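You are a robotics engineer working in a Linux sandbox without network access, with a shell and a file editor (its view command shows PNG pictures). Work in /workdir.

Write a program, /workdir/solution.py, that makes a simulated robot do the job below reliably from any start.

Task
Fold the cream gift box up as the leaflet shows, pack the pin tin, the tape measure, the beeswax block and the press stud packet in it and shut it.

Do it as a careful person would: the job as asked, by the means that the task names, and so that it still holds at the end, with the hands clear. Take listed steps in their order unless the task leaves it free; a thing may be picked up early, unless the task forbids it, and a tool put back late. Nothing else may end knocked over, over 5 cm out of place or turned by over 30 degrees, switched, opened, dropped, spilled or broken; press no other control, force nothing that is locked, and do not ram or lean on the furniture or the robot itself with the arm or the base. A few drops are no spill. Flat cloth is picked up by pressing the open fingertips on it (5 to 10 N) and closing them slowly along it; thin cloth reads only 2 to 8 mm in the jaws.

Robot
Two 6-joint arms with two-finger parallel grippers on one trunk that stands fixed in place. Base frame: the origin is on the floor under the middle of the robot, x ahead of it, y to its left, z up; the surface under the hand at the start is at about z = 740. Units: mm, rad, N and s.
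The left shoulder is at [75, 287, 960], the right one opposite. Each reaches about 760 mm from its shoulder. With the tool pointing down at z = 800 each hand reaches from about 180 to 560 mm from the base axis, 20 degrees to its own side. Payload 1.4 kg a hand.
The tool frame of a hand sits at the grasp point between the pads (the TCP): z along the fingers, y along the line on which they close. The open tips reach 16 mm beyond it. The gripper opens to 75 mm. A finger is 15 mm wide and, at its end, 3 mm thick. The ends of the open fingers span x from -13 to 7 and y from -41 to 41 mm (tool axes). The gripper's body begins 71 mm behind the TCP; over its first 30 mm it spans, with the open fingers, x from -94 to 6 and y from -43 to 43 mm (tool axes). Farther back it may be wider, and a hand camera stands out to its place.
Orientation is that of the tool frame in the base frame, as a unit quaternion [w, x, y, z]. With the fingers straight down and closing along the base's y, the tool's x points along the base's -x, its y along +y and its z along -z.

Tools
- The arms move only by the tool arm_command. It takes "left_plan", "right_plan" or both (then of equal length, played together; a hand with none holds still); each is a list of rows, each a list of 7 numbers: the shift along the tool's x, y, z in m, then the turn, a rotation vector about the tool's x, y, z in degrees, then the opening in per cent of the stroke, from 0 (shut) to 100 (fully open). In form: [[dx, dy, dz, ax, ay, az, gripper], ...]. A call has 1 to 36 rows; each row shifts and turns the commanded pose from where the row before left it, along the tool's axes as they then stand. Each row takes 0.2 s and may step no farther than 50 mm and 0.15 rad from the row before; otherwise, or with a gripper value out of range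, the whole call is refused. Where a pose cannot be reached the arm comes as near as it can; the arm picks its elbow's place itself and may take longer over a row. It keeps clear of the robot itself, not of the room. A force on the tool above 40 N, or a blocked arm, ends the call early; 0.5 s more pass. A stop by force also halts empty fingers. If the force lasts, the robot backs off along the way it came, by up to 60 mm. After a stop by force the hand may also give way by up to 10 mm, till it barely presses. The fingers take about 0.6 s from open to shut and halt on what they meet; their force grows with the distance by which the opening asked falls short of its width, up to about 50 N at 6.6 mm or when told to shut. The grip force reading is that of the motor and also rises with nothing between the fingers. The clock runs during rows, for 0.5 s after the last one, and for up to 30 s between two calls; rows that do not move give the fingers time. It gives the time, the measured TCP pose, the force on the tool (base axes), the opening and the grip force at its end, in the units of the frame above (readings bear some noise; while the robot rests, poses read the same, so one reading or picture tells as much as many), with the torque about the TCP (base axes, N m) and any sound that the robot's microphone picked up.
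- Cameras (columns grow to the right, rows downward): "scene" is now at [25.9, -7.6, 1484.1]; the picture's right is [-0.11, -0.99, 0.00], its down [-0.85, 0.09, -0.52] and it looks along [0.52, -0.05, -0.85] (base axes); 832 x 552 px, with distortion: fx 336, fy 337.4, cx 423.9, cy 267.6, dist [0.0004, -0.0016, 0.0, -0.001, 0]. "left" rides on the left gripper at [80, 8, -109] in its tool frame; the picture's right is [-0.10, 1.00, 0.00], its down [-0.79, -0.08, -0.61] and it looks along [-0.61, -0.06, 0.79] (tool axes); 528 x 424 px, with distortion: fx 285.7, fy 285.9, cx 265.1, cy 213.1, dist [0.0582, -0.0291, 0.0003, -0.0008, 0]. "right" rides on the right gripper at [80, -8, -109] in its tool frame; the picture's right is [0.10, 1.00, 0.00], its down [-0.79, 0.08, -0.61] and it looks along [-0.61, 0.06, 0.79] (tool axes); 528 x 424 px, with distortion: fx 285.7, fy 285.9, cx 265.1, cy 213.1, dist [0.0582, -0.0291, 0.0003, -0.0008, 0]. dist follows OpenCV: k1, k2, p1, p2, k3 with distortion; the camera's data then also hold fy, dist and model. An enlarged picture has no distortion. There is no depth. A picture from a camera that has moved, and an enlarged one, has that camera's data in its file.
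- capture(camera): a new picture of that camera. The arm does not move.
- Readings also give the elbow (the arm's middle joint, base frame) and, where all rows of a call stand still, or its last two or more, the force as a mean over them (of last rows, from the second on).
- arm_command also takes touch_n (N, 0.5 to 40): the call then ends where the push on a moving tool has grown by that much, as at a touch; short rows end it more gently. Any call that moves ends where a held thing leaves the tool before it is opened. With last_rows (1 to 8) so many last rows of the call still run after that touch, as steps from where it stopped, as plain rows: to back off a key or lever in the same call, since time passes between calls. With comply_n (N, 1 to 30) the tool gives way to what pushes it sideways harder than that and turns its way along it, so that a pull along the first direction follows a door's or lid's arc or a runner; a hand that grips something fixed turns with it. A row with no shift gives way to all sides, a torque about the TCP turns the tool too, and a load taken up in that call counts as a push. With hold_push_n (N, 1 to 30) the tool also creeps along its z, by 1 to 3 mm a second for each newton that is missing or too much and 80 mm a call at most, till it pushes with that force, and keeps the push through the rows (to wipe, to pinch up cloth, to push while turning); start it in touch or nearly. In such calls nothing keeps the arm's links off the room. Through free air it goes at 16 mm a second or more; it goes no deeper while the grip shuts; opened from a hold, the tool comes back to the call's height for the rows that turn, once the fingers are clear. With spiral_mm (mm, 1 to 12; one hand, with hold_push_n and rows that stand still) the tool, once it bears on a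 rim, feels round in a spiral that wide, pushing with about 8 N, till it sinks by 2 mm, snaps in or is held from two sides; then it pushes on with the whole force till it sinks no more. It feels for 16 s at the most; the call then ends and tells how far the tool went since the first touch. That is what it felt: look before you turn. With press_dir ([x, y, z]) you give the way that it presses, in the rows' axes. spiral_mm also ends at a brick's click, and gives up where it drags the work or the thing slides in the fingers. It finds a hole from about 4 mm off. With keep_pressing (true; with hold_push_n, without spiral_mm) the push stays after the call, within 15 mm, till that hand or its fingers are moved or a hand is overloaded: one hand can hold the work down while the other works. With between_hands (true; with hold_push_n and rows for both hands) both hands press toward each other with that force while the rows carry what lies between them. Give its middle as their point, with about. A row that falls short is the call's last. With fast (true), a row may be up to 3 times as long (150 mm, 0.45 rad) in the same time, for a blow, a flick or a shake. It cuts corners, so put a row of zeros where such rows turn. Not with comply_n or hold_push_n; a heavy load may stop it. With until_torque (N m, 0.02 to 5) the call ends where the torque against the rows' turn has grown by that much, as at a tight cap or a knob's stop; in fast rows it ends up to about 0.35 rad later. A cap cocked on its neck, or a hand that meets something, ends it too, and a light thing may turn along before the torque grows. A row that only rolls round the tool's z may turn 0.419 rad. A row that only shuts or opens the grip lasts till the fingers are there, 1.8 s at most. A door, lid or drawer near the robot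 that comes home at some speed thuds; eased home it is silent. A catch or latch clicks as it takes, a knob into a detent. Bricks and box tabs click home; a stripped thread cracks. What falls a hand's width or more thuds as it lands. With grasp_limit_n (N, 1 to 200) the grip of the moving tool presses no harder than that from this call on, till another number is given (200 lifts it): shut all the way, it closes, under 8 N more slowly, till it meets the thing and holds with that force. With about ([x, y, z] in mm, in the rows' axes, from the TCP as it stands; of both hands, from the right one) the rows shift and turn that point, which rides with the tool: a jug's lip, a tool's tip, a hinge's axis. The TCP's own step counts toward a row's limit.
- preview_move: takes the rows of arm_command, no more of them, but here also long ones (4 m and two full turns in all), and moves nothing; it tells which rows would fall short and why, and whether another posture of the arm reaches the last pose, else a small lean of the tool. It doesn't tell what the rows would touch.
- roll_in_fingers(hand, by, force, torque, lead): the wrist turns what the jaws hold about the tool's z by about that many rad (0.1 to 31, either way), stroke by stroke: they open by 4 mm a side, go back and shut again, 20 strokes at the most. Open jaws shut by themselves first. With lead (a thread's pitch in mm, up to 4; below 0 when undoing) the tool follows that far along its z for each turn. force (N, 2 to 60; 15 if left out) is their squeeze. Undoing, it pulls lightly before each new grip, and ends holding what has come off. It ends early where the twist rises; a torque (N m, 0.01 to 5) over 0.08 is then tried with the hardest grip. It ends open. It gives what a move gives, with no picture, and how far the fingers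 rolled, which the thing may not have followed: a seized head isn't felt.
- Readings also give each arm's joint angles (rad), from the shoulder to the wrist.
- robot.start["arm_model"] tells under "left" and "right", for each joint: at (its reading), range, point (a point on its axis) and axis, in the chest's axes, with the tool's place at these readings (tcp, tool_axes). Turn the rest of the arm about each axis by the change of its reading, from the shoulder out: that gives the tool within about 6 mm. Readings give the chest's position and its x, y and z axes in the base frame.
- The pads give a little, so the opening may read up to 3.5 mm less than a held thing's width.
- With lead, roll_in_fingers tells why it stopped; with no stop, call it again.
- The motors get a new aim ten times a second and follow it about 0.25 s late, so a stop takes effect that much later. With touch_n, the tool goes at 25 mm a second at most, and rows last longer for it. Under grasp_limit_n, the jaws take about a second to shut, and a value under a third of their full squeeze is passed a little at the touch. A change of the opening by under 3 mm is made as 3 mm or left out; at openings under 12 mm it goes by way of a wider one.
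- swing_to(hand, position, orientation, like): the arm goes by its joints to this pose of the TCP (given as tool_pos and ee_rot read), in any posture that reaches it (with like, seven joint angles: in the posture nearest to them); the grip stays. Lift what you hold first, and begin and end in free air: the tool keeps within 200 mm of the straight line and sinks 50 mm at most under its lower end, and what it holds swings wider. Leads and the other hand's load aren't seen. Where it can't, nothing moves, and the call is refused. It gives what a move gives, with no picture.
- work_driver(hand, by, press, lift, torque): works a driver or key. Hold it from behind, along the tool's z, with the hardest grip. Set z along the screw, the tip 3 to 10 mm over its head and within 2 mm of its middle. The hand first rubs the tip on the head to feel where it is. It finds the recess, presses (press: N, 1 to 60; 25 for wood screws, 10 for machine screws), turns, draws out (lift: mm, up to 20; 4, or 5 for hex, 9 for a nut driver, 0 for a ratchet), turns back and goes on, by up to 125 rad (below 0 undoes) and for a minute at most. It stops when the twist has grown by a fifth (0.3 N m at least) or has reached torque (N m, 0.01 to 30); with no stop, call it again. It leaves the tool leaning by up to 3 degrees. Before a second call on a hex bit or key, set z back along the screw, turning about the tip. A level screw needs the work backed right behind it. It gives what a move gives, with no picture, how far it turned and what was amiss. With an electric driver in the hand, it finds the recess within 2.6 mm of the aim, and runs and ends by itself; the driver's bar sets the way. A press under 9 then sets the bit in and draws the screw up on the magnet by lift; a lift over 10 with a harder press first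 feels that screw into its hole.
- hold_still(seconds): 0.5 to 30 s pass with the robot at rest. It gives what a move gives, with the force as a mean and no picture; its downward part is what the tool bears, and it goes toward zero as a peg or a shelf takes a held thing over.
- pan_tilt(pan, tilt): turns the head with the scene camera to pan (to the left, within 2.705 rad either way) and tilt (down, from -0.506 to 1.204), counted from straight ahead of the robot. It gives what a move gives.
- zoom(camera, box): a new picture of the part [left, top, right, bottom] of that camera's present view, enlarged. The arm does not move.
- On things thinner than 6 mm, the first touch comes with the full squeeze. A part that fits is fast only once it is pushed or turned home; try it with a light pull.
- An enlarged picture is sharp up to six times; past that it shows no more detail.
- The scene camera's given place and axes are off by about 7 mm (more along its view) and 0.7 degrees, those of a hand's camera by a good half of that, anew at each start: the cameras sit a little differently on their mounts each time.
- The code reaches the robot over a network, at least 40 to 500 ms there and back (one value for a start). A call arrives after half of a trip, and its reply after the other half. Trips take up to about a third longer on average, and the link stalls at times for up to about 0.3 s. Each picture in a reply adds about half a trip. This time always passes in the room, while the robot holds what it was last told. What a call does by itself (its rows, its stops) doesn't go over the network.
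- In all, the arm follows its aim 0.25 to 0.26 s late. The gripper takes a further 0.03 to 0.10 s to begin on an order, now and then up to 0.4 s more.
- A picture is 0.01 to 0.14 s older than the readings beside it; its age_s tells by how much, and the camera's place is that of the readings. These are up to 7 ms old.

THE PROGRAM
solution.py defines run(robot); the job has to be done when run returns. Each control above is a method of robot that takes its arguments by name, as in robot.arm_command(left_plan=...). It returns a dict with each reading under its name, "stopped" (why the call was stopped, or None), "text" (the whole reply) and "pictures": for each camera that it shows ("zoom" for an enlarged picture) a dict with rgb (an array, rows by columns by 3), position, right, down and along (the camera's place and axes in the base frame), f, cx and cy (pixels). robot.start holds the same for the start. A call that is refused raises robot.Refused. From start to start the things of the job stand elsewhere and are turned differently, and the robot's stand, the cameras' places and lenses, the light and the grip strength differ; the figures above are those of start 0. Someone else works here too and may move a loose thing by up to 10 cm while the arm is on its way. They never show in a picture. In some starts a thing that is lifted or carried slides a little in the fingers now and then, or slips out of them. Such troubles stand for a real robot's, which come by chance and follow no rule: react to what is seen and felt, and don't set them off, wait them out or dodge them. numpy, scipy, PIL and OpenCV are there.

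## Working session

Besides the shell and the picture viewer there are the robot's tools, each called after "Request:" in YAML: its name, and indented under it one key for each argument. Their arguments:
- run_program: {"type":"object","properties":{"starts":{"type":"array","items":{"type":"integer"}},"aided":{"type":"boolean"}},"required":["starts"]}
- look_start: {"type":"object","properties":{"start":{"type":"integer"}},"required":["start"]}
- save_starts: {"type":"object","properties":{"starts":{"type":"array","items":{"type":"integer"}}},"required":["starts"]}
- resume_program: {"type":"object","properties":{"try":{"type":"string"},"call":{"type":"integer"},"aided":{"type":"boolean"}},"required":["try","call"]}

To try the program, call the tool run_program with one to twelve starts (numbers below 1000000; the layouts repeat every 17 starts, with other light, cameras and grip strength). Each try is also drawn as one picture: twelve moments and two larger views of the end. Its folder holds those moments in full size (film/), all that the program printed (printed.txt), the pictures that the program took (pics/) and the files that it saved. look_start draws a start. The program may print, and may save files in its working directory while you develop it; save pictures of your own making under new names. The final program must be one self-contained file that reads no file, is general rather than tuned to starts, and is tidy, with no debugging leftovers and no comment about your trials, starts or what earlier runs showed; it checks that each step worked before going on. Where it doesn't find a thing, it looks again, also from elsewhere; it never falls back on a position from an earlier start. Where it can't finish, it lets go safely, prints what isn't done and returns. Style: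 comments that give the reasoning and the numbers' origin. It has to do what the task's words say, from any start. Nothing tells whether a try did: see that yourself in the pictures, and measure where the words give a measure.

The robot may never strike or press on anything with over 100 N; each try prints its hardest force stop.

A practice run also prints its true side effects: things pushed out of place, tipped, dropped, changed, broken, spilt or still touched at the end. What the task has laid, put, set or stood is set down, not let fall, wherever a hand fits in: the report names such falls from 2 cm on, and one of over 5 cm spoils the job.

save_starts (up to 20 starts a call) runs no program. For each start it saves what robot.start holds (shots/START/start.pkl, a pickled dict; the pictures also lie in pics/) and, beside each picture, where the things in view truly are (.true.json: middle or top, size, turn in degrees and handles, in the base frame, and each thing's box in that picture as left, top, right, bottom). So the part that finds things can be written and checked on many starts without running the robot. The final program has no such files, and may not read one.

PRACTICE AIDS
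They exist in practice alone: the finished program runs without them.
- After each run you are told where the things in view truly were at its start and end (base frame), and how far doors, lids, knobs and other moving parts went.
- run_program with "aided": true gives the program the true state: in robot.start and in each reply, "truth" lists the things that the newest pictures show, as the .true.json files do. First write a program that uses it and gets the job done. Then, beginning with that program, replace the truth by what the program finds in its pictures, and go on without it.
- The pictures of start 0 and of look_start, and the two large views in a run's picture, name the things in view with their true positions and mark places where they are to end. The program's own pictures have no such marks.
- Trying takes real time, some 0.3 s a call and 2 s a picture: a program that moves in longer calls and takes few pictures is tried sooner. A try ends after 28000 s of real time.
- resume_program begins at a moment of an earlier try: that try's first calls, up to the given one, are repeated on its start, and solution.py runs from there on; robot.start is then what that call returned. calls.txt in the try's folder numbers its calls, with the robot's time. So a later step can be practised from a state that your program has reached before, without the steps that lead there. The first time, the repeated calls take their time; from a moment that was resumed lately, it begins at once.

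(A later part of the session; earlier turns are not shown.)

Request:
run_program:
  starts: [5100,5101,5102,5103,5104,5105,5106,5107,5108,5109]

```text
start 5100: the program ran to its end; ended at 1618 s after 702 calls; force stops 0; side effects: none; picture: runs/089_start5100/film.png
truly, at the start (base frame, mm): cream gift box middle [353.0, -239.0, 741.0], turned 156.0 degrees; pin tin middle [259.0, 216.0, 749.0], turned -103.0 degrees; cream gift box inside top [352.0, -240.0, 742.0], turned 156.0 degrees; tape measure middle [350.0, 31.0, 750.0], turned 169.0 degrees; beeswax block middle [366.0, 111.0, 749.0], turned 59.0 degrees; press stud packet middle [510.0, 11.0, 749.0], turned 54.0 degrees; cream gift box front wall middle [397.0, -141.0, 741.0], turned to -0.0 degrees (shut 90.0, open 0.0); cream gift box wall top middle [410.0, -114.0, 741.0], turned to -0.0 degrees (shut 90.0, open 0.0); cream gift box right side middle [240.0, -188.0, 741.0], turned to -0.0 degrees (shut 90.0, open 0.0); cream gift box right front ear middle [285.0, -91.0, 741.0], turned to -0.0 degrees (shut 90.0, open 0.0); cream gift box inner wall middle [422.0, -87.0, 741.0], turned to -0.0 degrees (shut 90.0, open 0.0); cream gift box back wall middle [309.0, -336.0, 741.0], turned to -0.0 degrees (shut 90.0, open 0.0); cream gift box left side middle [465.0, -290.0, 741.0], turned to -0.0 degrees (shut 90.0, open 0.0); cream gift box left front ear middle [509.0, -193.0, 741.0], turned to -0.0 degrees (shut 90.0, open 0.0); cream gift box right back ear middle [197.0, -285.0, 741.0], turned to 0.0 degrees (shut 90.0, open 0.0); cream gift box left back ear middle [421.0, -387.0, 741.0], turned to 0.0 degrees (shut 90.0, open 0.0)
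truly, at the end (base frame, mm): cream gift box middle [365.0, -69.0, 741.0], turned 172.0 degrees; tape measure middle [330.0, -36.0, 752.0], turned 115.0 degrees; cream gift box back wall middle [355.0, -149.0, 769.0], turned to 87.9 degrees (shut 90.0, open 0.0); cream gift box wall top middle [376.0, 8.0, 796.0], turned to 87.8 degrees (shut 90.0, open 0.0); cream gift box front wall middle [376.0, 10.0, 769.0], turned to 89.5 degrees (shut 90.0, open 0.0); cream gift box inner wall middle [375.0, 5.0, 769.0], turned to 91.4 degrees (shut 90.0, open 0.0); cream gift box lid flap middle [375.0, 2.0, 766.0], turned to 85.5 degrees (shut 90.0, open 0.0)
truly, parts that move: cream gift box front wall turns from 90 (shut) to 0 (open) degrees: -0 at the start, -4.5 to 90.6 on the way, 89.5 at the end; cream gift box wall top turns from 90 (shut) to 0 (open) degrees: -0 at the start, -0 to 102.6 on the way, 87.8 at the end; cream gift box right side turns from 90 (shut) to 0 (open) degrees: -0 at the start, -0 to 155.3 on the way, 91.3 at the end; cream gift box right front ear turns from 90 (shut) to 0 (open) degrees: -0 at the start, -51.1 to 161.2 on the way, 89.6 at the end; cream gift box inner wall turns from 90 (shut) to 0 (open) degrees: -0 at the start, -0 to 107.2 on the way, 91.4 at the end; cream gift box back wall turns from 90 (shut) to 0 (open) degrees: -0 at the start, -2.2 to 90.5 on the way, 87.9 at the end; cream gift box left side turns from 90 (shut) to 0 (open) degrees: -0 at the start, -0 to 153.5 on the way, 91.3 at the end; cream gift box left front ear turns from 90 (shut) to 0 (open) degrees: -0 at the start, -45 to 159.8 on the way, 89.6 at the end
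The box is folded, packed and shut.

start 5101: the program ran to its end; ended at 1335 s after 583 calls; force stops 0; side effects: none; picture: runs/089_start5101/film.png
truly, at the start (base frame, mm): cream gift box middle [390.0, -71.0, 741.0], turned -171.0 degrees; pin tin middle [363.0, 257.0, 749.0], turned -130.0 degrees; cream gift box inside top [390.0, -73.0, 742.0], turned -171.0 degrees; tape measure middle [277.0, 201.0, 750.0], turned 71.0 degrees; beeswax block middle [636.0, 234.0, 749.0], turned 78.0 degrees; press stud packet middle [453.0, 190.0, 749.0], turned 133.0 degrees; cream gift box right side middle [268.0, -91.0, 741.0], turned to 0.0 degrees (shut 90.0, open 0.0); cream gift box right front ear middle [251.0, 14.0, 741.0], turned to -0.0 degrees (shut 90.0, open 0.0); cream gift box front wall middle [373.0, 34.0, 741.0], turned to -0.0 degrees (shut 90.0, open 0.0); cream gift box right back ear middle [285.0, -196.0, 741.0], turned to 0.0 degrees (shut 90.0, open 0.0); cream gift box wall top middle [368.0, 64.0, 741.0], turned to -0.0 degrees (shut 90.0, open 0.0); cream gift box inner wall middle [364.0, 93.0, 741.0], turned to -0.0 degrees (shut 90.0, open 0.0); cream gift box back wall middle [407.0, -177.0, 741.0], turned to -0.0 degrees (shut 90.0, open 0.0); cream gift box left side middle [512.0, -52.0, 741.0], turned to 0.0 degrees (shut 90.0, open 0.0); cream gift box left front ear middle [495.0, 53.0, 741.0], turned to -0.0 degrees (shut 90.0, open 0.0); cream gift box right lid wing middle [312.0, -301.0, 741.0], turned to 0.0 degrees (shut 90.0, open 0.0)
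truly, at the end (base frame, mm): cream gift box middle [358.0, -72.0, 741.0], turned 171.0 degrees; tape measure middle [326.0, -38.0, 752.0], turned 19.0 degrees; press stud packet middle [393.0, -115.0, 751.0], turned 82.0 degrees; cream gift box back wall middle [346.0, -151.0, 769.0], turned to 87.9 degrees (shut 90.0, open 0.0); cream gift box right back ear middle [281.0, -138.0, 768.0], turned to 89.6 degrees (shut 90.0, open 0.0); cream gift box left back ear middle [412.0, -158.0, 768.0], turned to 89.6 degrees (shut 90.0, open 0.0); cream gift box wall top middle [369.0, 5.0, 796.0], turned to 88.9 degrees (shut 90.0, open 0.0); cream gift box front wall middle [370.0, 7.0, 769.0], turned to 89.5 degrees (shut 90.0, open 0.0); cream gift box inner wall middle [369.0, 2.0, 769.0], turned to 90.3 degrees (shut 90.0, open 0.0); cream gift box lid flap middle [369.0, -1.0, 766.0], turned to 85.5 degrees (shut 90.0, open 0.0); cream gift box lid middle [357.0, -77.0, 793.0], turned to 94.4 degrees (shut 90.0, open 0.0)
truly, parts that move: cream gift box right side turns from 90 (shut) to 0 (open) degrees: 0 at the start, 0 to 152.6 on the way, 91.2 at the end; cream gift box right front ear turns from 90 (shut) to 0 (open) degrees: -0 at the start, -39.8 to 163.8 on the way, 89.6 at the end; cream gift box front wall turns from 90 (shut) to 0 (open) degrees: -0 at the start, -4.1 to 90.6 on the way, 89.5 at the end; cream gift box right back ear turns from 90 (shut) to 0 (open) degrees: 0 at the start, -40.8 to 159 on the way, 89.6 at the end; cream gift box wall top turns from 90 (shut) to 0 (open) degrees: -0 at the start, -0 to 102.7 on the way, 88.9 at the end; cream gift box inner wall turns from 90 (shut) to 0 (open) degrees: -0 at the start, -0 to 97.6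 on the way, 90.3 at the end; cream gift box back wall turns from 90 (shut) to 0 (open) degrees: -0 at the start, -2.6 to 90.5 on the way, 87.9 at the end; cream gift box left side turns from 90 (shut) to 0 (open) degrees: 0 at the start, 0 to 152.9 on the way, 91.2 at the end
The box is folded, packed and shut.

start 5102: the program ran to its end; ended at 1592 s after 776 calls; force stops 0; side effects: none; picture: runs/089_start5102/film.png
truly, at the start (base frame, mm): cream gift box middle [373.0, -191.0, 741.0], turned 143.0 degrees; pin tin middle [315.0, 43.0, 749.0], turned 147.0 degrees; cream gift box inside top [372.0, -192.0, 742.0], turned 143.0 degrees; tape measure middle [368.0, 205.0, 750.0], turned 140.0 degrees; beeswax block middle [280.0, 205.0, 749.0], turned 14.0 degrees; press stud packet middle [487.0, 67.0, 749.0], turned -156.0 degrees; cream gift box right side middle [275.0, -116.0, 741.0], turned to 0.0 degrees (shut 90.0, open 0.0); cream gift box right back ear middle [211.0, -201.0, 741.0], turned to 0.0 degrees (shut 90.0, open 0.0); cream gift box right front ear middle [339.0, -31.0, 741.0], turned to -0.0 degrees (shut 90.0, open 0.0); cream gift box back wall middle [309.0, -276.0, 741.0], turned to -0.0 degrees (shut 90.0, open 0.0); cream gift box front wall middle [438.0, -105.0, 741.0], turned to -0.0 degrees (shut 90.0, open 0.0); cream gift box inner wall middle [473.0, -58.0, 741.0], turned to -0.0 degrees (shut 90.0, open 0.0); cream gift box right lid wing middle [153.0, -293.0, 741.0], turned to 0.0 degrees (shut 90.0, open 0.0); cream gift box wall top middle [456.0, -81.0, 741.0], turned to -0.0 degrees (shut 90.0, open 0.0); cream gift box lid middle [246.0, -359.0, 741.0], turned to -0.0 degrees (shut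 90.0, open 0.0); cream gift box left side middle [472.0, -265.0, 741.0], turned to 0.0 degrees (shut 90.0, open 0.0)
truly, at the end (base frame, mm): cream gift box middle [374.0, -64.0, 741.0], turned 173.0 degrees; tape measure middle [340.0, -33.0, 752.0], turned 56.0 degrees; press stud packet middle [410.0, -105.0, 751.0], turned 83.0 degrees; cream gift box back wall middle [364.0, -144.0, 769.0], turned to 87.9 degrees (shut 90.0, open 0.0); box leaflet middle [666.0, -341.0, 873.0], turned -91.0 degrees; cream gift box left back ear middle [430.0, -148.0, 768.0], turned to 89.6 degrees (shut 90.0, open 0.0); cream gift box wall top middle [383.0, 14.0, 796.0], turned to 87.4 degrees (shut 90.0, open 0.0); cream gift box front wall middle [383.0, 16.0, 769.0], turned to 89.5 degrees (shut 90.0, open 0.0); cream gift box inner wall middle [382.0, 11.0, 769.0], turned to 91.9 degrees (shut 90.0, open 0.0); cream gift box lid flap middle [382.0, 7.0, 766.0], turned to 85.5 degrees (shut 90.0, open 0.0)
truly, parts that move: cream gift box right side turns from 90 (shut) to 0 (open) degrees: 0 at the start, 0 to 157.7 on the way, 91.3 at the end; cream gift box right back ear turns from 90 (shut) to 0 (open) degrees: 0 at the start, -60.1 to 150.6 on the way, 89.6 at the end; cream gift box right front ear turns from 90 (shut) to 0 (open) degrees: -0 at the start, -60.1 to 161.9 on the way, 89.6 at the end; cream gift box back wall turns from 90 (shut) to 0 (open) degrees: -0 at the start, -3.8 to 90.5 on the way, 87.9 at the end; cream gift box front wall turns from 90 (shut) to 0 (open) degrees: -0 at the start, -4.3 to 90.6 on the way, 89.5 at the end; cream gift box inner wall turns from 90 (shut) to 0 (open) degrees: -0 at the start, -0 to 109.4 on the way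, 91.9 at the end; cream gift box right lid wing turns from 90 (shut) to 0 (open) degrees: 0 at the start, -0.5 to 160.5 on the way, 93.4 at the end; cream gift box wall top turns from 90 (shut) to 0 (open) degrees: -0 at the start, -0 to 102.7 on the way, 87.4 at the end
The box is folded, packed and shut.

start 5103: the program ran to its end; ended at 1638 s after 838 calls; force stops 1, the hardest at 40 N; side effects: none; picture: runs/089_start5103/film.png
truly, at the start (base frame, mm): cream gift box middle [480.0, -363.0, 741.0], turned 164.0 degrees; pin tin middle [583.0, -54.0, 749.0], turned -148.0 degrees; cream gift box inside top [479.0, -365.0, 742.0], turned 164.0 degrees; tape measure middle [390.0, -37.0, 750.0], turned -142.0 degrees; beeswax block middle [491.0, 38.0, 749.0], turned -112.0 degrees; press stud packet middle [460.0, 127.0, 749.0], turned -161.0 degrees; cream gift box right front ear middle [390.0, -227.0, 741.0], turned to -0.0 degrees (shut 90.0, open 0.0); cream gift box right side middle [361.0, -329.0, 741.0], turned to 0.0 degrees (shut 90.0, open 0.0); cream gift box right back ear middle [332.0, -432.0, 741.0], turned to 0.0 degrees (shut 90.0, open 0.0); cream gift box front wall middle [509.0, -260.0, 741.0], turned to -0.0 degrees (shut 90.0, open 0.0); cream gift box wall top middle [517.0, -232.0, 741.0], turned to -0.0 degrees (shut 90.0, open 0.0); cream gift box inner wall middle [525.0, -203.0, 741.0], turned to -0.0 degrees (shut 90.0, open 0.0); cream gift box back wall middle [450.0, -467.0, 741.0], turned to -0.0 degrees (shut 90.0, open 0.0); cream gift box right lid wing middle [311.0, -538.0, 741.0], turned to 0.0 degrees (shut 90.0, open 0.0); cream gift box left front ear middle [627.0, -295.0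, 741.0], turned to -0.0 degrees (shut 90.0, open 0.0); cream gift box left side middle [598.0, -397.0, 741.0], turned to 0.0 degrees (shut 90.0, open 0.0)
truly, at the end (base frame, mm): cream gift box middle [365.0, -69.0, 741.0], turned 173.0 degrees; tape measure middle [332.0, -38.0, 752.0], turned 171.0 degrees; beeswax block middle [323.0, -100.0, 751.0], turned 173.0 degrees; press stud packet middle [399.0, -107.0, 751.0], turned 83.0 degrees; cream gift box back wall middle [356.0, -149.0, 769.0], turned to 87.9 degrees (shut 90.0, open 0.0); cream gift box right back ear middle [290.0, -138.0, 768.0], turned to 90.6 degrees (shut 90.0, open 0.0); cream gift box left back ear middle [422.0, -153.0, 768.0], turned to 90.0 degrees (shut 90.0, open 0.0); cream gift box wall top middle [374.0, 8.0, 796.0], turned to 87.9 degrees (shut 90.0, open 0.0); cream gift box front wall middle [374.0, 10.0, 769.0], turned to 89.5 degrees (shut 90.0, open 0.0); cream gift box inner wall middle [374.0, 5.0, 769.0], turned to 91.4 degrees (shut 90.0, open 0.0); cream gift box lid flap middle [373.0, 2.0, 766.0], turned to 85.6 degrees (shut 90.0, open 0.0); cream gift box lid middle [364.0, -74.0, 793.0], turned to 94.3 degrees (shut 90.0, open 0.0)
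truly, parts that move: cream gift box right front ear turns from 90 (shut) to 0 (open) degrees: -0 at the start, -66.9 to 163.4 on the way, 89.6 at the end; cream gift box right side turns from 90 (shut) to 0 (open) degrees: 0 at the start, -1.3 to 159.6 on the way, 91.3 at the end; cream gift box right back ear turns from 90 (shut) to 0 (open) degrees: 0 at the start, -66.8 to 164.4 on the way, 90.6 at the end; cream gift box front wall turns from 90 (shut) to 0 (open) degrees: -0 at the start, -4.4 to 90.6 on the way, 89.5 at the end; cream gift box wall top turns from 90 (shut) to 0 (open) degrees: -0 at the start, -0 to 102.6 on the way, 87.9 at the end; cream gift box inner wall turns from 90 (shut) to 0 (open) degrees: -0 at the start, -0 to 106.9 on the way, 91.4 at the end; cream gift box back wall turns from 90 (shut) to 0 (open) degrees: -0 at the start, -3.3 to 90.5 on the way, 87.9 at the end; cream gift box right lid wing turns from 90 (shut) to 0 (open) degrees: 0 at the start, -0.8 to 159.2 on the way, 93.6 at the end
Trying to fold up the near side wall: stopped in row 2 (left hand): the force on the tool passed its limit at 40 N (the readings are from after the stop); the commanded pose is now the measured one
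The box is folded, packed and shut.

start 5104: the program ran to its end; ended at 1322 s after 645 calls; force stops 0; side effects: none; picture: runs/089_start5104/film.png
truly, at the start (base frame, mm): cream gift box middle [430.0, -228.0, 741.0], turned 151.0 degrees; pin tin middle [330.0, 142.0, 749.0], turned -143.0 degrees; cream gift box inside top [430.0, -229.0, 742.0], turned 151.0 degrees; tape measure middle [538.0, 242.0, 750.0], turned 146.0 degrees; beeswax block middle [278.0, -45.0, 749.0], turned -81.0 degrees; press stud packet middle [559.0, 126.0, 749.0], turned 48.0 degrees; cream gift box right side middle [322.0, -168.0, 741.0], turned to 0.0 degrees (shut 90.0, open 0.0); cream gift box right front ear middle [375.0, -75.0, 741.0], turned to -0.0 degrees (shut 90.0, open 0.0); cream gift box right back ear middle [271.0, -261.0, 741.0], turned to 0.0 degrees (shut 90.0, open 0.0); cream gift box front wall middle [483.0, -135.0, 741.0], turned to -0.0 degrees (shut 90.0, open 0.0); cream gift box wall top middle [497.0, -109.0, 741.0], turned to -0.0 degrees (shut 90.0, open 0.0); cream gift box back wall middle [378.0, -322.0, 741.0], turned to -0.0 degrees (shut 90.0, open 0.0); cream gift box inner wall middle [512.0, -83.0, 741.0], turned to -0.0 degrees (shut 90.0, open 0.0); cream gift box right lid wing middle [226.0, -359.0, 741.0], turned to 0.0 degrees (shut 90.0, open 0.0); cream gift box left side middle [538.0, -289.0, 741.0], turned to 0.0 degrees (shut 90.0, open 0.0); cream gift box lid middle [327.0, -412.0, 741.0], turned to 0.0 degrees (shut 90.0, open 0.0)
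truly, at the end (base frame, mm): cream gift box middle [374.0, -68.0, 741.0], turned 173.0 degrees; tape measure middle [342.0, -33.0, 752.0], turned 49.0 degrees; cream gift box back wall middle [364.0, -148.0, 769.0], turned to 87.9 degrees (shut 90.0, open 0.0); cream gift box wall top middle [384.0, 9.0, 796.0], turned to 88.3 degrees (shut 90.0, open 0.0); cream gift box front wall middle [384.0, 11.0, 769.0], turned to 89.5 degrees (shut 90.0, open 0.0); cream gift box inner wall middle [383.0, 6.0, 769.0], turned to 91.0 degrees (shut 90.0, open 0.0); cream gift box lid flap middle [383.0, 3.0, 766.0], turned to 85.5 degrees (shut 90.0, open 0.0)
truly, parts that move: cream gift box right side turns from 90 (shut) to 0 (open) degrees: 0 at the start, 0 to 159.7 on the way, 91.3 at the end; cream gift box right front ear turns from 90 (shut) to 0 (open) degrees: -0 at the start, -67 to 161.4 on the way, 89.6 at the end; cream gift box right back ear turns from 90 (shut) to 0 (open) degrees: 0 at the start, -67 to 151.2 on the way, 89.6 at the end; cream gift box front wall turns from 90 (shut) to 0 (open) degrees: -0 at the start, -4.6 to 90.6 on the way, 89.5 at the end; cream gift box wall top turns from 90 (shut) to 0 (open) degrees: -0 at the start, -0 to 102.9 on the way, 88.3 at the end; cream gift box back wall turns from 90 (shut) to 0 (open) degrees: -0 at the start, -3.7 to 90.5 on the way, 87.9 at the end; cream gift box inner wall turns from 90 (shut) to 0 (open) degrees: -0 at the start, -0 to 98.3 on the way, 91 at the end; cream gift box right lid wing turns from 90 (shut) to 0 (open) degrees: 0 at the start, -1.7 to 159 on the way, 93.1 at the end
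The box is folded, packed and shut.

start 5105: the program ran to its end; ended at 1314 s after 614 calls; force stops 0; side effects: none; picture: runs/089_start5105/film.png
truly, at the start (base frame, mm): cream gift box middle [445.0, -65.0, 741.0], turned -149.0 degrees; pin tin middle [432.0, 326.0, 749.0], turned -66.0 degrees; cream gift box inside top [445.0, -66.0, 742.0], turned -149.0 degrees; tape measure middle [463.0, 213.0, 750.0], turned 137.0 degrees; beeswax block middle [606.0, 110.0, 749.0], turned -81.0 degrees; press stud packet middle [605.0, 329.0, 749.0], turned -118.0 degrees; cream gift box right front ear middle [284.0, -38.0, 741.0], turned to -0.0 degrees (shut 90.0, open 0.0); cream gift box right side middle [339.0, -129.0, 741.0], turned to 0.0 degrees (shut 90.0, open 0.0); cream gift box front wall middle [389.0, 27.0, 741.0], turned to -0.0 degrees (shut 90.0, open 0.0); cream gift box wall top middle [373.0, 53.0, 741.0], turned to -0.0 degrees (shut 90.0, open 0.0); cream gift box inner wall middle [358.0, 78.0, 741.0], turned to -0.0 degrees (shut 90.0, open 0.0); cream gift box right back ear middle [395.0, -220.0, 741.0], turned to 0.0 degrees (shut 90.0, open 0.0); cream gift box back wall middle [500.0, -156.0, 741.0], turned to -0.0 degrees (shut 90.0, open 0.0); cream gift box left front ear middle [494.0, 91.0, 741.0], turned to -0.0 degrees (shut 90.0, open 0.0); cream gift box left side middle [550.0, 0.0, 741.0], turned to 0.0 degrees (shut 90.0, open 0.0); cream gift box right lid wing middle [459.0, -307.0, 741.0], turned to 0.0 degrees (shut 90.0, open 0.0)
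truly, at the end (base frame, mm): cream gift box middle [370.0, -73.0, 741.0], turned 171.0 degrees; tape measure middle [339.0, -36.0, 752.0], turned 54.0 degrees; cream gift box back wall middle [358.0, -153.0, 769.0], turned to 87.9 degrees (shut 90.0, open 0.0); cream gift box wall top middle [382.0, 3.0, 796.0], turned to 87.7 degrees (shut 90.0, open 0.0); cream gift box front wall middle [383.0, 5.0, 769.0], turned to 89.5 degrees (shut 90.0, open 0.0); cream gift box inner wall middle [382.0, 0.0, 769.0], turned to 91.6 degrees (shut 90.0, open 0.0); cream gift box lid flap middle [381.0, -3.0, 766.0], turned to 85.5 degrees (shut 90.0, open 0.0); cream gift box lid middle [370.0, -79.0, 793.0], turned to 94.4 degrees (shut 90.0, open 0.0)
truly, parts that move: cream gift box right front ear turns from 90 (shut) to 0 (open) degrees: -0 at the start, -58.5 to 161.5 on the way, 89.6 at the end; cream gift box right side turns from 90 (shut) to 0 (open) degrees: 0 at the start, -0.7 to 157.3 on the way, 91.3 at the end; cream gift box front wall turns from 90 (shut) to 0 (open) degrees: -0 at the start, -6.3 to 90.5 on the way, 89.5 at the end; cream gift box wall top turns from 90 (shut) to 0 (open) degrees: -0 at the start, -0 to 102.6 on the way, 87.7 at the end; cream gift box inner wall turns from 90 (shut) to 0 (open) degrees: -0 at the start, -0 to 106.6 on the way, 91.6 at the end; cream gift box right back ear turns from 90 (shut) to 0 (open) degrees: 0 at the start, -58.4 to 158.1 on the way, 89.6 at the end; cream gift box back wall turns from 90 (shut) to 0 (open) degrees: -0 at the start, -3.6 to 90.5 on the way, 87.9 at the end; cream gift box left front ear turns from 90 (shut) to 0 (open) degrees: -0 at the start, -31.8 to 162.4 on the way, 89.6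 at the end
The box is folded, packed and shut.

start 5106: the program ran to its end; ended at 1476 s after 725 calls; force stops 1, the hardest at 40 N; side effects: none; picture: runs/089_start5106/film.png
truly, at the start (base frame, mm): cream gift box middle [395.0, -215.0, 741.0], turned 170.0 degrees; pin tin middle [324.0, 118.0, 749.0], turned -179.0 degrees; cream gift box inside top [395.0, -217.0, 742.0], turned 170.0 degrees; tape measure middle [353.0, 267.0, 750.0], turned -70.0 degrees; beeswax block middle [441.0, 165.0, 749.0], turned 21.0 degrees; press stud packet middle [475.0, 287.0, 749.0], turned -163.0 degrees; cream gift box right front ear middle [292.0, -89.0, 741.0], turned to -0.0 degrees (shut 90.0, open 0.0); cream gift box front wall middle [413.0, -110.0, 741.0], turned to -0.0 degrees (shut 90.0, open 0.0); cream gift box wall top middle [418.0, -80.0, 741.0], turned to -0.0 degrees (shut 90.0, open 0.0); cream gift box right side middle [273.0, -194.0, 741.0], turned to 0.0 degrees (shut 90.0, open 0.0); cream gift box inner wall middle [423.0, -51.0, 741.0], turned to -0.0 degrees (shut 90.0, open 0.0); cream gift box right back ear middle [255.0, -299.0, 741.0], turned to 0.0 degrees (shut 90.0, open 0.0); cream gift box left front ear middle [535.0, -131.0, 741.0], turned to -0.0 degrees (shut 90.0, open 0.0); cream gift box back wall middle [377.0, -321.0, 741.0], turned to -0.0 degrees (shut 90.0, open 0.0); cream gift box left side middle [517.0, -236.0, 741.0], turned to 0.0 degrees (shut 90.0, open 0.0); cream gift box left back ear middle [498.0, -341.0, 741.0], turned to 0.0 degrees (shut 90.0, open 0.0)
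truly, at the end (base frame, mm): cream gift box middle [377.0, -70.0, 741.0], turned 172.0 degrees; tape measure middle [342.0, -38.0, 752.0], turned -166.0 degrees; cream gift box back wall middle [366.0, -150.0, 769.0], turned to 87.9 degrees (shut 90.0, open 0.0); cream gift box wall top middle [388.0, 7.0, 796.0], turned to 86.6 degrees (shut 90.0, open 0.0); cream gift box front wall middle [388.0, 9.0, 769.0], turned to 89.5 degrees (shut 90.0, open 0.0); cream gift box inner wall middle [387.0, 4.0, 769.0], turned to 92.6 degrees (shut 90.0, open 0.0); cream gift box lid flap middle [387.0, 1.0, 766.0], turned to 85.5 degrees (shut 90.0, open 0.0); cream gift box lid middle [376.0, -75.0, 793.0], turned to 94.4 degrees (shut 90.0, open 0.0)
truly, parts that move: cream gift box right front ear turns from 90 (shut) to 0 (open) degrees: -0 at the start, -58.9 to 163.3 on the way, 89.6 at the end; cream gift box front wall turns from 90 (shut) to 0 (open) degrees: -0 at the start, -4 to 90.6 on the way, 89.5 at the end; cream gift box wall top turns from 90 (shut) to 0 (open) degrees: -0 at the start, -0 to 102.4 on the way, 86.6 at the end; cream gift box right side turns from 90 (shut) to 0 (open) degrees: 0 at the start, 0 to 157.4 on the way, 91.3 at the end; cream gift box inner wall turns from 90 (shut) to 0 (open) degrees: -0 at the start, -0 to 107.3 on the way, 92.6 at the end; cream gift box right back ear turns from 90 (shut) to 0 (open) degrees: 0 at the start, -58.8 to 158.9 on the way, 89.6 at the end; cream gift box left front ear turns from 90 (shut) to 0 (open) degrees: -0 at the start, -29.4 to 161.3 on the way, 89.6 at the end; cream gift box back wall turns from 90 (shut) to 0 (open) degrees: -0 at the start, -3.3 to 90.5 on the way, 87.9 at the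 end
Trying to fold up the near side wall: stopped in row 3 (left hand): the force on the tool passed its limit at 40 N (the readings are from after the stop); the commanded pose is now the measured one
The box is folded, packed and shut.

start 5107: the program ran to its end; ended at 760 s after 444 calls; force stops 2, the hardest at 40 N; side effects: none; picture: runs/089_start5107/film.png
truly, at the start (base frame, mm): cream gift box middle [467.0, -157.0, 741.0], turned -171.0 degrees; pin tin middle [629.0, 119.0, 749.0], turned 33.0 degrees; cream gift box inside top [467.0, -158.0, 742.0], turned -171.0 degrees; tape measure middle [406.0, 159.0, 750.0], turned 128.0 degrees; beeswax block middle [521.0, 103.0, 749.0], turned 46.0 degrees; press stud packet middle [519.0, 200.0, 749.0], turned 127.0 degrees; cream gift box right front ear middle [329.0, -71.0, 741.0], turned to -0.0 degrees (shut 90.0, open 0.0); cream gift box right side middle [345.0, -176.0, 741.0], turned to 0.0 degrees (shut 90.0, open 0.0); cream gift box front wall middle [450.0, -51.0, 741.0], turned to -0.0 degrees (shut 90.0, open 0.0); cream gift box right back ear middle [362.0, -281.0, 741.0], turned to 0.0 degrees (shut 90.0, open 0.0); cream gift box wall top middle [446.0, -21.0, 741.0], turned to -0.0 degrees (shut 90.0, open 0.0); cream gift box inner wall middle [441.0, 8.0, 741.0], turned to -0.0 degrees (shut 90.0, open 0.0); cream gift box back wall middle [484.0, -263.0, 741.0], turned to -0.0 degrees (shut 90.0, open 0.0); cream gift box right lid wing middle [388.0, -387.0, 741.0], turned to 0.0 degrees (shut 90.0, open 0.0); cream gift box left front ear middle [572.0, -32.0, 741.0], turned to -0.0 degrees (shut 90.0, open 0.0); cream gift box left side middle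 [589.0, -138.0, 741.0], turned to 0.0 degrees (shut 90.0, open 0.0)
truly, at the end (base frame, mm): cream gift box middle [407.0, -113.0, 741.0], turned -173.0 degrees; pin tin middle [542.0, 290.0, 749.0], turned 47.0 degrees; cream gift box inside top [407.0, -114.0, 742.0], turned -173.0 degrees; tape measure middle [400.0, 177.0, 750.0], turned 125.0 degrees; beeswax block middle [452.0, 258.0, 749.0], turned 86.0 degrees; press stud packet middle [519.0, 200.0, 749.0], turned 127.0 degrees; cream gift box right lid wing middle [319.0, -339.0, 741.0], turned to 0.1 degrees (shut 90.0, open 0.0); cream gift box lid flap middle [443.0, -421.0, 741.0], turned to 0.2 degrees (shut 90.0, open 0.0); cream gift box lid middle [432.0, -322.0, 741.0], turned to 0.0 degrees (shut 90.0, open 0.0); cream gift box right back ear middle [316.0, -231.0, 767.0], turned to 8.9 degrees (shut 90.0, open 0.0); cream gift box back wall middle [419.0, -219.0, 741.0], turned to -0.0 degrees (shut 90.0, open 0.0); cream gift box left lid wing middle [545.0, -313.0, 741.0], turned to 0.1 degrees (shut 90.0, open 0.0); cream gift box inner wall middle [388.0, 52.0, 742.0], turned to 0.0 degrees (shut 90.0, open 0.0); cream gift box right side middle [300.0, -126.0, 766.0], turned to 63.9 degrees (shut 90.0, open 0.0); cream gift box wall top middle [391.0, 23.0, 741.0], turned to 0.0 degrees (shut 90.0, open 0.0); cream gift box left back ear middle [542.0, -204.0, 741.0], turned to 0.1 degrees (shut 90.0, open 0.0)
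truly, parts that move: cream gift box right front ear turns from 90 (shut) to 0 (open) degrees: -0 at the start, -0.3 to -0 on the way, -0.3 at the end; cream gift box right side turns from 90 (shut) to 0 (open) degrees: 0 at the start, -3 to 121.9 on the way, 63.9 at the end; cream gift box front wall turns from 90 (shut) to 0 (open) degrees: -0 at the start, -0 to 0.8 on the way, 0.4 at the end; cream gift box right back ear turns from 90 (shut) to 0 (open) degrees: 0 at the start, -0.4 to 48.6 on the way, 8.9 at the end; cream gift box wall top turns from 90 (shut) to 0 (open) degrees: -0 at the start, -0 to -0 on the way, 0 at the end; cream gift box inner wall turns from 90 (shut) to 0 (open) degrees: -0 at the start, -0 to -0 on the way, 0 at the end; cream gift box back wall turns from 90 (shut) to 0 (open) degrees: -0 at the start, -3.1 to -0 on the way, -0 at the end; cream gift box right lid wing turns from 90 (shut) to 0 (open) degrees: 0 at the start, -0.1 to 0.1 on the way, 0.1 at the end
Trying to fold up the near side wall: stopped in row 3 (left hand): the force on the tool passed its limit at 40 N (the readings are from after the stop); the commanded pose is now the measured one
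Trying to fold up the near side wall: the flat box does not follow the fingers
Trying to fold up the near side wall: stopped in row 2 (left hand): the force on the tool passed its limit at 40 N (the readings are from after the stop); the commanded pose is now the measured one
Not done: fold up the near side wall; fold up the far side wall; fold in the near back ear; fold in the far back ear; fold in the near front ear; fold in the far front ear; fold up the front wall; roll the inner wall over and lock its tabs; fold up the back wall with the lid; fold in the lid's near wing; fold in the lid's far wing; fold in the lid's flap; set the tray ready for packing; pack the four things; shut the lid

start 5108: the program ran to its end; ended at 1488 s after 632 calls; force stops 0; side effects: none; picture: runs/089_start5108/film.png
truly, at the start (base frame, mm): cream gift box middle [407.0, -252.0, 741.0], turned 166.0 degrees; pin tin middle [579.0, -42.0, 749.0], turned -148.0 degrees; cream gift box inside top [406.0, -253.0, 742.0], turned 166.0 degrees; tape measure middle [575.0, 141.0, 750.0], turned 59.0 degrees; beeswax block middle [300.0, 233.0, 749.0], turned -117.0 degrees; press stud packet middle [430.0, 175.0, 749.0], turned -170.0 degrees; cream gift box right front ear middle [314.0, -118.0, 741.0], turned to -0.0 degrees (shut 90.0, open 0.0); cream gift box right side middle [287.0, -221.0, 741.0], turned to 0.0 degrees (shut 90.0, open 0.0); cream gift box front wall middle [433.0, -148.0, 741.0], turned to -0.0 degrees (shut 90.0, open 0.0); cream gift box wall top middle [441.0, -119.0, 741.0], turned to -0.0 degrees (shut 90.0, open 0.0); cream gift box inner wall middle [448.0, -91.0, 741.0], turned to -0.0 degrees (shut 90.0, open 0.0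); cream gift box right back ear middle [261.0, -325.0, 741.0], turned to 0.0 degrees (shut 90.0, open 0.0); cream gift box back wall middle [380.0, -356.0, 741.0], turned to -0.0 degrees (shut 90.0, open 0.0); cream gift box left front ear middle [553.0, -179.0, 741.0], turned to -0.0 degrees (shut 90.0, open 0.0); cream gift box left side middle [526.0, -283.0, 741.0], turned to 0.0 degrees (shut 90.0, open 0.0); cream gift box right lid wing middle [243.0, -431.0, 741.0], turned to 0.0 degrees (shut 90.0, open 0.0)
truly, at the end (base frame, mm): cream gift box middle [371.0, -75.0, 741.0], turned 172.0 degrees; tape measure middle [342.0, -43.0, 752.0], turned -27.0 degrees; cream gift box back wall middle [360.0, -154.0, 769.0], turned to 87.9 degrees (shut 90.0, open 0.0); cream gift box wall top middle [382.0, 2.0, 796.0], turned to 86.8 degrees (shut 90.0, open 0.0); cream gift box front wall middle [383.0, 4.0, 769.0], turned to 89.5 degrees (shut 90.0, open 0.0); cream gift box inner wall middle [382.0, -1.0, 769.0], turned to 92.4 degrees (shut 90.0, open 0.0); cream gift box lid flap middle [382.0, -4.0, 766.0], turned to 85.5 degrees (shut 90.0, open 0.0); cream gift box lid middle [371.0, -80.0, 793.0], turned to 94.4 degrees (shut 90.0, open 0.0)
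truly, parts that move: cream gift box right front ear turns from 90 (shut) to 0 (open) degrees: -0 at the start, -73.3 to 163.7 on the way, 89.6 at the end; cream gift box right side turns from 90 (shut) to 0 (open) degrees: 0 at the start, 0 to 161.6 on the way, 91.2 at the end; cream gift box front wall turns from 90 (shut) to 0 (open) degrees: -0 at the start, -5.1 to 90.6 on the way, 89.5 at the end; cream gift box wall top turns from 90 (shut) to 0 (open) degrees: -0 at the start, -0 to 102.6 on the way, 86.8 at the end; cream gift box inner wall turns from 90 (shut) to 0 (open) degrees: -0 at the start, -0 to 106.9 on the way, 92.4 at the end; cream gift box right back ear turns from 90 (shut) to 0 (open) degrees: 0 at the start, -73.6 to 148.8 on the way, 89.6 at the end; cream gift box back wall turns from 90 (shut) to 0 (open) degrees: -0 at the start, -3 to 90.5 on the way, 87.9 at the end; cream gift box left front ear turns from 90 (shut) to 0 (open) degrees: -0 at the start, -26.4 to 163.3 on the way, 89.6 at the end
The box is folded, packed and shut.

start 5109: the program ran to its end; ended at 1710 s after 710 calls; force stops 0; side effects: none; picture: runs/089_start5109/film.png
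truly, at the start (base frame, mm): cream gift box middle [302.0, -260.0, 741.0], turned -165.0 degrees; pin tin middle [296.0, 147.0, 749.0], turned 36.0 degrees; cream gift box inside top [302.0, -262.0, 742.0], turned -165.0 degrees; tape measure middle [318.0, 39.0, 750.0], turned -122.0 degrees; beeswax block middle [437.0, -2.0, 749.0], turned 118.0 degrees; press stud packet middle [450.0, 81.0, 749.0], turned -1.0 degrees; cream gift box front wall middle [274.0, -157.0, 741.0], turned to -0.0 degrees (shut 90.0, open 0.0); cream gift box left side middle [421.0, -229.0, 741.0], turned to 0.0 degrees (shut 90.0, open 0.0); cream gift box wall top middle [267.0, -128.0, 741.0], turned to -0.0 degrees (shut 90.0, open 0.0); cream gift box left front ear middle [394.0, -126.0, 741.0], turned to -0.0 degrees (shut 90.0, open 0.0); cream gift box inner wall middle [260.0, -99.0, 741.0], turned to -0.0 degrees (shut 90.0, open 0.0); cream gift box back wall middle [329.0, -364.0, 741.0], turned to -0.0 degrees (shut 90.0, open 0.0); cream gift box left back ear middle [448.0, -332.0, 741.0], turned to 0.0 degrees (shut 90.0, open 0.0); cream gift box right side middle [182.0, -292.0, 741.0], turned to 0.0 degrees (shut 90.0, open 0.0); cream gift box right back ear middle [209.0, -395.0, 741.0], turned to 0.0 degrees (shut 90.0, open 0.0); box leaflet middle [646.0, -251.0, 873.0], turned -82.0 degrees
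truly, at the end (base frame, mm): cream gift box middle [366.0, -84.0, 741.0], turned 172.0 degrees; pin tin middle [414.0, -54.0, 751.0], turned -32.0 degrees; tape measure middle [333.0, -51.0, 752.0], turned 180.0 degrees; press stud packet middle [404.0, -122.0, 751.0], turned -99.0 degrees; cream gift box back wall middle [355.0, -164.0, 769.0], turned to 87.8 degrees (shut 90.0, open 0.0); cream gift box left back ear middle [421.0, -170.0, 768.0], turned to 90.3 degrees (shut 90.0, open 0.0); cream gift box wall top middle [377.0, -7.0, 796.0], turned to 87.8 degrees (shut 90.0, open 0.0); cream gift box lid middle [365.0, -90.0, 797.0], turned to 91.5 degrees (shut 90.0, open 0.0); cream gift box front wall middle [377.0, -5.0, 769.0], turned to 89.5 degrees (shut 90.0, open 0.0); box leaflet middle [651.0, -252.0, 873.0], turned -83.0 degrees; cream gift box inner wall middle [376.0, -10.0, 769.0], turned to 91.4 degrees (shut 90.0, open 0.0); cream gift box lid flap middle [376.0, -14.0, 774.0], turned to 88.3 degrees (shut 90.0, open 0.0)
truly, parts that move: cream gift box front wall turns from 90 (shut) to 0 (open) degrees: -0 at the start, -4.8 to 90.6 on the way, 89.5 at the end; cream gift box left side turns from 90 (shut) to 0 (open) degrees: 0 at the start, 0 to 151.9 on the way, 91.2 at the end; cream gift box wall top turns from 90 (shut) to 0 (open) degrees: -0 at the start, -0 to 102.8 on the way, 87.8 at the end; cream gift box left front ear turns from 90 (shut) to 0 (open) degrees: -0 at the start, -38.6 to 162.9 on the way, 89.6 at the end; cream gift box inner wall turns from 90 (shut) to 0 (open) degrees: -0 at the start, -0 to 107.7 on the way, 91.4 at the end; cream gift box back wall turns from 90 (shut) to 0 (open) degrees: -0 at the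 start, -3.5 to 90.5 on the way, 87.8 at the end; cream gift box left back ear turns from 90 (shut) to 0 (open) degrees: 0 at the start, -36.2 to 160.9 on the way, 90.3 at the end; cream gift box right side turns from 90 (shut) to 0 (open) degrees: 0 at the start, 0 to 161 on the way, 91.3 at the end
Trying to shut the lid: the flap is not behind the front wall
Trying to shut the lid: the lid does not come over
Trying to shut the lid: the lid does not come over
Not done: shut the lid
```

```bash
cd /workdir; ls runs/089_start5107 runs/089_start5107/pics | head -60 | tr '\n' ' '; echo; grep -n -i "stop" runs/089_start510[367]/calls.txt | cut -c1-260; sed -n 1,6p runs/089_start5107/calls.txt | cut -c1-300
```

```text
runs/089_start5107: calls.txt film film.png pics printed.txt solution.py  runs/089_start5107/pics: 000_left.json 000_left.png 000_right.json 000_right.png 000_scene.json 000_scene.png 005_scene.json 005_scene.png 006_zoom.json 006_zoom.png 010_right.json 010_right.png 012_right.json 012_right.png 016_right.json 016_right.png 018_right.json 018_right.png 022_left.json 022_left.png 027_left.json 027_left.png 030_left.json 030_left.png 032_left.json 032_left.png 035_zoom.json 035_zoom.png 036_zoom.json 036_zoom.png 042_left.json 042_left.png 060_zoom.json 060_zoom.png 066_left.json 066_left.png 092_zoom.json 092_zoom.png 098_left.json 098_left.png 120_zoom.json 120_zoom.png 123_zoom.json 123_zoom.png 134_zoom.json 134_zoom.png 141_zoom.json 141_zoom.png 144_zoom.json 144_zoom.png 149_right.json 
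1 2.3 s arm_command
2 5.5 s arm_command
3 6.7 s pan_tilt
4 6.9 s capture
5 11.9 s zoom
6 15.2 s arm_command
```

```bash
cd /workdir; sed -n '/^# -* the lid/,$p' dev/p5_fold.py
```

```text
# ---------------------------------------------------------------- the lid

# For each panel of the lid: where the jaws take it and the fingers' heading, on the flat blank; how far it is
# bent, and for how long; the back wall's angle, and the tray's place at the beginning and at the end of that.
# Tray and back wall move along so that the right wrist stays within its range and off its own shoulder, and the
# lid off the robot's stand.
# The flap is bent only a little: its spring against the front wall is what keeps the lid shut.
Bend = namedtuple("Bend", "spot pointing peak wait least back start end")
BENDS = {
    "near wing": Bend((-128, -254), 68, 164, 30, 86, 24, place_of(365, -50, 16), place_of(365, -50, -6)),
    "far wing": Bend((127, -255), 97, 162, 30, 86, 64, place_of(388, 6, -28), place_of(388, 6, -28)),
    "flap": Bend((0, -312), 60, 110, 0, 45, 32, place_of(383, -50, 5), place_of(383, -50, 5)),
}
PACKING_PLACE = place_of(365, -70, -8)      # the left hand reaches into the tray, and the right one behind the lid


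class LidFolder(Workplace):
    """Steps 6 to 8 of the leaflet. The left hand holds and turns the tray by its front wall."""

    def __init__(self, robot):
        super().__init__(robot)
        self.has_tray = False

    def take_tray(self):
        if not self.has_tray:
            R = tool(0, 0, -90)
            self.go("left", self.at((0, FRONT_WALL, 100), R, 36))
            self.look()
            self.go("left", self.at((0, FRONT_WALL, 100), R), self.at((0, FRONT_WALL, 18), R), speed=15, settle=True)
            self.has_tray = self.shut("left", 25)
            if not self.has_tray:
                raise Trouble("the front wall is not between the fingers")
            self.look()

    def leave_tray(self):
        if self.has_tray:
            self.has_tray = False
            self.rig.let_go("left", 24)
            self.go("left", backed(self.arms["left"].way, 70), speed=15)
            self.park("left")

    def tray_way(self, place=None, tilt=0.0):
        """The left hand's way point for another place or tilt of the tray."""
        way = carried(self.arms["left"].way, self.frame("base"), self.frame("base", {"base": tilt}, place))
        return way._replace(push=NO_PUSH)

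    def move_tray(self, goal):
        self.take_tray()
        for _ in range(3):
            if np.linalg.norm((self.place - goal)[:2]) < 8 and abs(self.place[2] - goal[2]) < 0.06:
                return
            self.go("left", *map(self.tray_way, np.linspace(self.place, goal, 5)), speed=8, spin=0.06, rest=2,
                    settle=True)
            self.est.forget(PLACE, [4, 4, 0.03], goal)
            self.look()
        raise Trouble("the tray does not follow the hand")

    def set_tray_ready(self):
        self.move_tray(PACKING_PLACE)
        self.leave_tray()

    def raise_lid(self):
        """Tip the tray so that the right hand gets under the flap, and raise back wall and lid by it."""
        pad = np.array([0.0, -37.0, 16.0])

        def under(v, z):
            return self.at((0, v, z), tool(0, 50, 90), 74, point=pad)

        def lifted(back, lid, force=0.0):
            R, t = self.frame("flap", {"back": back, "lid": lid, "flap": lid / 6})
            return self.at((R @ [0, -305, -1] + t - self.origin) @ self.axes, tool(0, 50, 90) @ rot(Y, -min(back, 20)),
                           74, force * R[:, 2] @ self.axes, pad)

        self.move_tray(place_of(365, -110, -12))
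        for _ in range(3):
            self.doubt(["back"], 15)
            self.go("right", under(-353, 90))
            self.go("right", under(-346, 6), speed=15, settle=True)
            level = self.tray_way()
            self.go("left", self.tray_way(tilt=8), speed=4, spin=0.04, rest=2)
            self.go("right", under(-301, 8), speed=8)
            self.go("left", level, level._replace(push=-12 * Z), speed=4, spin=0.04)
            self.go("right", *[lifted(a, min(0.7 * a, 11), 0.8) for a in (6, 12, *range(20, 90, 10))],
                    lifted(90, 15, 0.8), speed=12)
            self.rig.wait(5)
            self.go("right", *[lifted(a, (a - 40) / 4.5) for a in (80, 70, 60, 50, 42)], speed=15)
            self.go("right", backed(self.arms["right"].way, 70), speed=15)
            self.go("left", level, speed=4)
            self.expect("back", 30, 14)
            self.expect("lid", 6, 3)
            self.park("right")
            self.look()
            if self.angle("back") > 25:
                return
        raise Trouble("the back wall does not come up")

    def eased(self, way):
        """A way point of the right hand, rolled about the jaws' axis as little as brings it into reach."""
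        ways = (way._replace(R=way.R @ rot(Y, degrees)) for degrees in (0, 10, -10, 20, -20, 30, -30))
        return next(filter(self.arms["right"].can, ways), way)

    def bend(self, panel, more):
        """Take a wing or the flap between the jaws and swing it about its crease."""
        arm, plan = self.arms["right"], BENDS[panel]
        peak, swing = plan.peak + more, plan.end - plan.start

        def share(degrees):
            return np.clip((degrees - 30) / 100, 0, 1)

        def place(degrees):
            return here + swing * (share(degrees) - share(first))

        def way(degrees, place, grip=None):
            angles = {panel: degrees, "back": np.interp(degrees, [90, peak], [back, plan.back])}
            return self.astride(self.frame(panel, angles, place), plan.spot, plan.pointing, 1, grip)

        self.move_tray(plan.start + swing * share(self.angle(panel)))
        here, first, back = self.place, self.angle(panel), self.angle("back")
        self.doubt([panel], 30)
        self.doubt(["back", "lid", "flap"], 6)      # these are carried along, or brushed by the hand
        take = way(first, here, 44)
        if panel == "flap":
            # In line with the flap of a low lid, the wrist would lie on the table and the camera at the robot's
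            # stand. So the hand slopes down by at least 33 degrees, and the jaws begin the bend as they shut.
            first = max(first, 33 - back - self.angle("lid"))
            take = take._replace(R=way(first, here).R)
        self.go("right", self.eased(backed(take, 50)), speed=20)
        self.go("right", take, speed=12, settle=True)
        if self.shut("right"):
            # Steps this small are one row each for both hands, which keeps them in time.
            stroke = np.linspace(first, peak, 34)[1:]
            stroke = stroke[:max(1, arm.gets_through([way(a, place(a)) for a in stroke]))]
            top, rest = stroke[-1], rest_angle(stroke[-1]) + (9 if plan.wait else 2)
            self.rig.move(speed=20, spin=0.13, right=[way(a, place(a)) for a in stroke],
                          left=[self.tray_way(place(a)) for a in stroke])
            self.est.x[PLACE] = place(top)
            if plan.wait:
                self.rig.wait(plan.wait)
            self.go("right", *[way(a, place(top)) for a in np.linspace(top, rest, 8)[1:]], speed=10, spin=0.1)
            self.expect(panel, rest, 8)
        self.go("right", Way(None, grip=24), rest=2)
        self.go("right", self.eased(backed(arm.way, 50)), speed=15)

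    def lid_panel(self, panel):
        for more in (0, 4, 8):
            self.bend(panel, more)
            self.park("right")
            self.look()
            if self.angle(panel) > BENDS[panel].least:
                return
        raise Trouble(f"the lid's {panel} does not stay folded")

    def behind_lid(self, degrees, along=80, force=0.0):
        """The right hand's shut tips on the lid's outside; `degrees` runs from 0, flat open, to 180, shut."""
        back = min(90, degrees - np.interp(degrees, [20, 60, 104], [4, 8, 14]))
        normal = cs(90 - degrees)
        spot = [-79.6, CARD / 2] + 55 * cs(180 - back) + along * cs(180 - degrees) - 2 * normal
        return self.at((0, *spot), tool(0, 50, 90), 0, (0, *force * normal))

    def lid_corner(self, rise, flap, force=0.7, thrust=0.0, up=0.0, wider=0.0):
        """The left hand astride the corner of lid and flap: one pad 23 mm up the lid, one 33 mm down the flap."""
        corner = [-79.6, 56.5] + 151.4 * cs(rise)
        a = corner - 23 * cs(rise) + cs(rise + 90)
        b = corner + 33 * cs(rise - flap) + cs(rise - flap + 90)
        return self.at((0, *(a + b) / 2 + [0, up]), tool(0, -bearing(b - a), -90), np.linalg.norm(b - a) + wider,
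                       (0, *force * cs(rise - 90) - thrust * cs(rise)))

    def lid_rise(self, lid, flap):
        """Look at the nearly shut box, with the lid's and the flap's creases expected near these angles."""
        self.expect("back", 88, 2)
        self.expect("lid", lid, 12)
        self.expect("flap", flap, 14)
        self.look()
        return 180 - self.angle("back") - self.angle("lid")

    def swing_lid(self):
        """Bring the lid over till its wings are inside the side walls; the left hand keeps the tray from sliding."""
        def before_wall(v, z):
            return self.at((0, v, z), tool(0, 45, -90), 0)

        self.go("left", before_wall(105, 110))
        self.look()
        self.go("left", before_wall(105, 80), before_wall(92, 48), speed=15, settle=True)
        self.go("left", before_wall(82, 48), speed=3)
        opened = self.angle("back") + self.angle("lid")
        if opened < 70:
            beneath = [backed(self.behind_lid(opened, along), 0, up)
                       for along, up in ((175, 55), (175, -25), (135, -20))]
            self.go("right", *beneath[:2], speed=20, settle=True)
            self.go("right", beneath[2], speed=8)
        else:
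            self.go("right", self.behind_lid(opened - 25), speed=20, settle=True)
        self.go("right", *[self.behind_lid(a, np.interp(a, [30, 95], [135, 80]), np.interp(a, [30, 110], [0.5, 2]))
                           for a in np.linspace(min(opened, 135), 142, 16)], speed=9)
        # The box slides a little against the soft hand, so the last bit is done by sight.
        degrees = 150
        for _ in range(5):
            self.go("right", self.behind_lid(degrees, force=2), speed=6, rest=2)
            rise = self.lid_rise(62, 60)
            if abs(rise - 29) < 4:
                break
            degrees += np.clip(0.6 * (rise - 29), -4, 4)
        else:
            raise Trouble("the lid does not come over")
        # The push is now steep enough for the table's friction to hold the box.
        self.go("left", before_wall(95, 48), speed=4)
        self.go("left", before_wall(115, 55), before_wall(140, 190), speed=20)
        if abs(self.lid_rise(62, 60) - 29) > 8:
            raise Trouble("the box has slid from under the lid")

    def tuck_flap(self):
        """Pinch the flap under the lid, lower it behind the front wall, and hand the lid over to the right hand."""
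        def behind_wall(v, z, force=0.0):
            return self.at((0, v, z), tool(0, 50, 90), 0, force * Y)

        corner = self.lid_corner
        above = corner(28, 62, 0, up=60)
        self.go("left", above._replace(p=above.p + 20 * self.axes[:, 1], R=self.axes @ tool(0, 25, -90)), speed=20)
        self.go("left", corner(28, 66, 0, up=26, wider=4), speed=10, settle=True)
        self.go("left", corner(28, 66, 0.5, wider=2), speed=5, rest=2)
        # The pads would slide off the corner unless they are thrust onto it; the right hand takes that thrust.
        self.go("right", backed(self.arms["right"].way, 20), behind_wall(-110, 95), speed=12)
        self.lid_rise(62, 64)
        self.go("right", behind_wall(-105, 70), behind_wall(-96, 44), speed=12, settle=True)
        self.go("right", behind_wall(-82, 44, 0.3), speed=3)
        for rise, flap, thrust in ((28, 76, 1.5), (28, 86, 2.5), (28, 97, 3), (28, 108, 3),
                                   (22, 108, 2.5), (17, 108, 2.5), (13, 108, 2.5), (13, 108, 0)):
            self.rig.move(left=[corner(rise, flap, thrust=thrust)], right=[behind_wall(-82, 44, thrust)],
                          speed=4.5, rest=2)
        self.go("right", behind_wall(-95, 50), behind_wall(-95, 90), self.behind_lid(150), self.behind_lid(158),
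                speed=12)
        self.go("right", self.behind_lid(165, force=1), speed=5, rest=2)
        loose = corner(13, 108, 0, wider=6)
        self.go("left", loose, backed(loose, 50), speed=8, rest=2)
        self.lid_rise(78, 95)
        if self.angle("flap") < 70:     # it has sprung out again; pressing the lid now would flatten it
            raise Trouble("the flap is not behind the front wall")

    def press_lid(self):
        def over_wall(z, force=0.0):
            return self.at((0, 60, z), tool(0, 30, -90), 0, -force * Z)

        for degrees in (173, 179):
            self.go("right", self.behind_lid(degrees, force=2.5), speed=4, rest=2)
        self.go("left", over_wall(90))
        self.go("left", over_wall(66), speed=10, settle=True)
        for force in (3, 7):
            self.go("left", over_wall(57, force), speed=5, rest=2)
        way = self.arms["right"].way
        self.go("right", backed(way, 0, 10), backed(way, 90), speed=12)
        self.go("left", over_wall(60), over_wall(150), speed=8)

    def shut_lid(self):
        if self.angle("back") > 70:     # an attempt has failed, and the lid has probably sprung open again
            for crease, degrees in (("back", 42), ("lid", rest_angle(self.angle("lid"))), ("flap", 58)):
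                self.expect(crease, degrees, 12)
            self.look()
        off = self.place - PACKING_PLACE
        if np.linalg.norm(off[:2]) > 35 or abs(off[2]) > 0.2:
            self.set_tray_ready()
        self.swing_lid()
        self.tuck_flap()
        self.press_lid()
        for side in SIDES:
            self.park(side)
        self.rig.wait(5)        # a lid that does not hold has risen by then
        if self.lid_rise(80, 88) > 6.5:
            raise Trouble("the lid does not stay shut")
```

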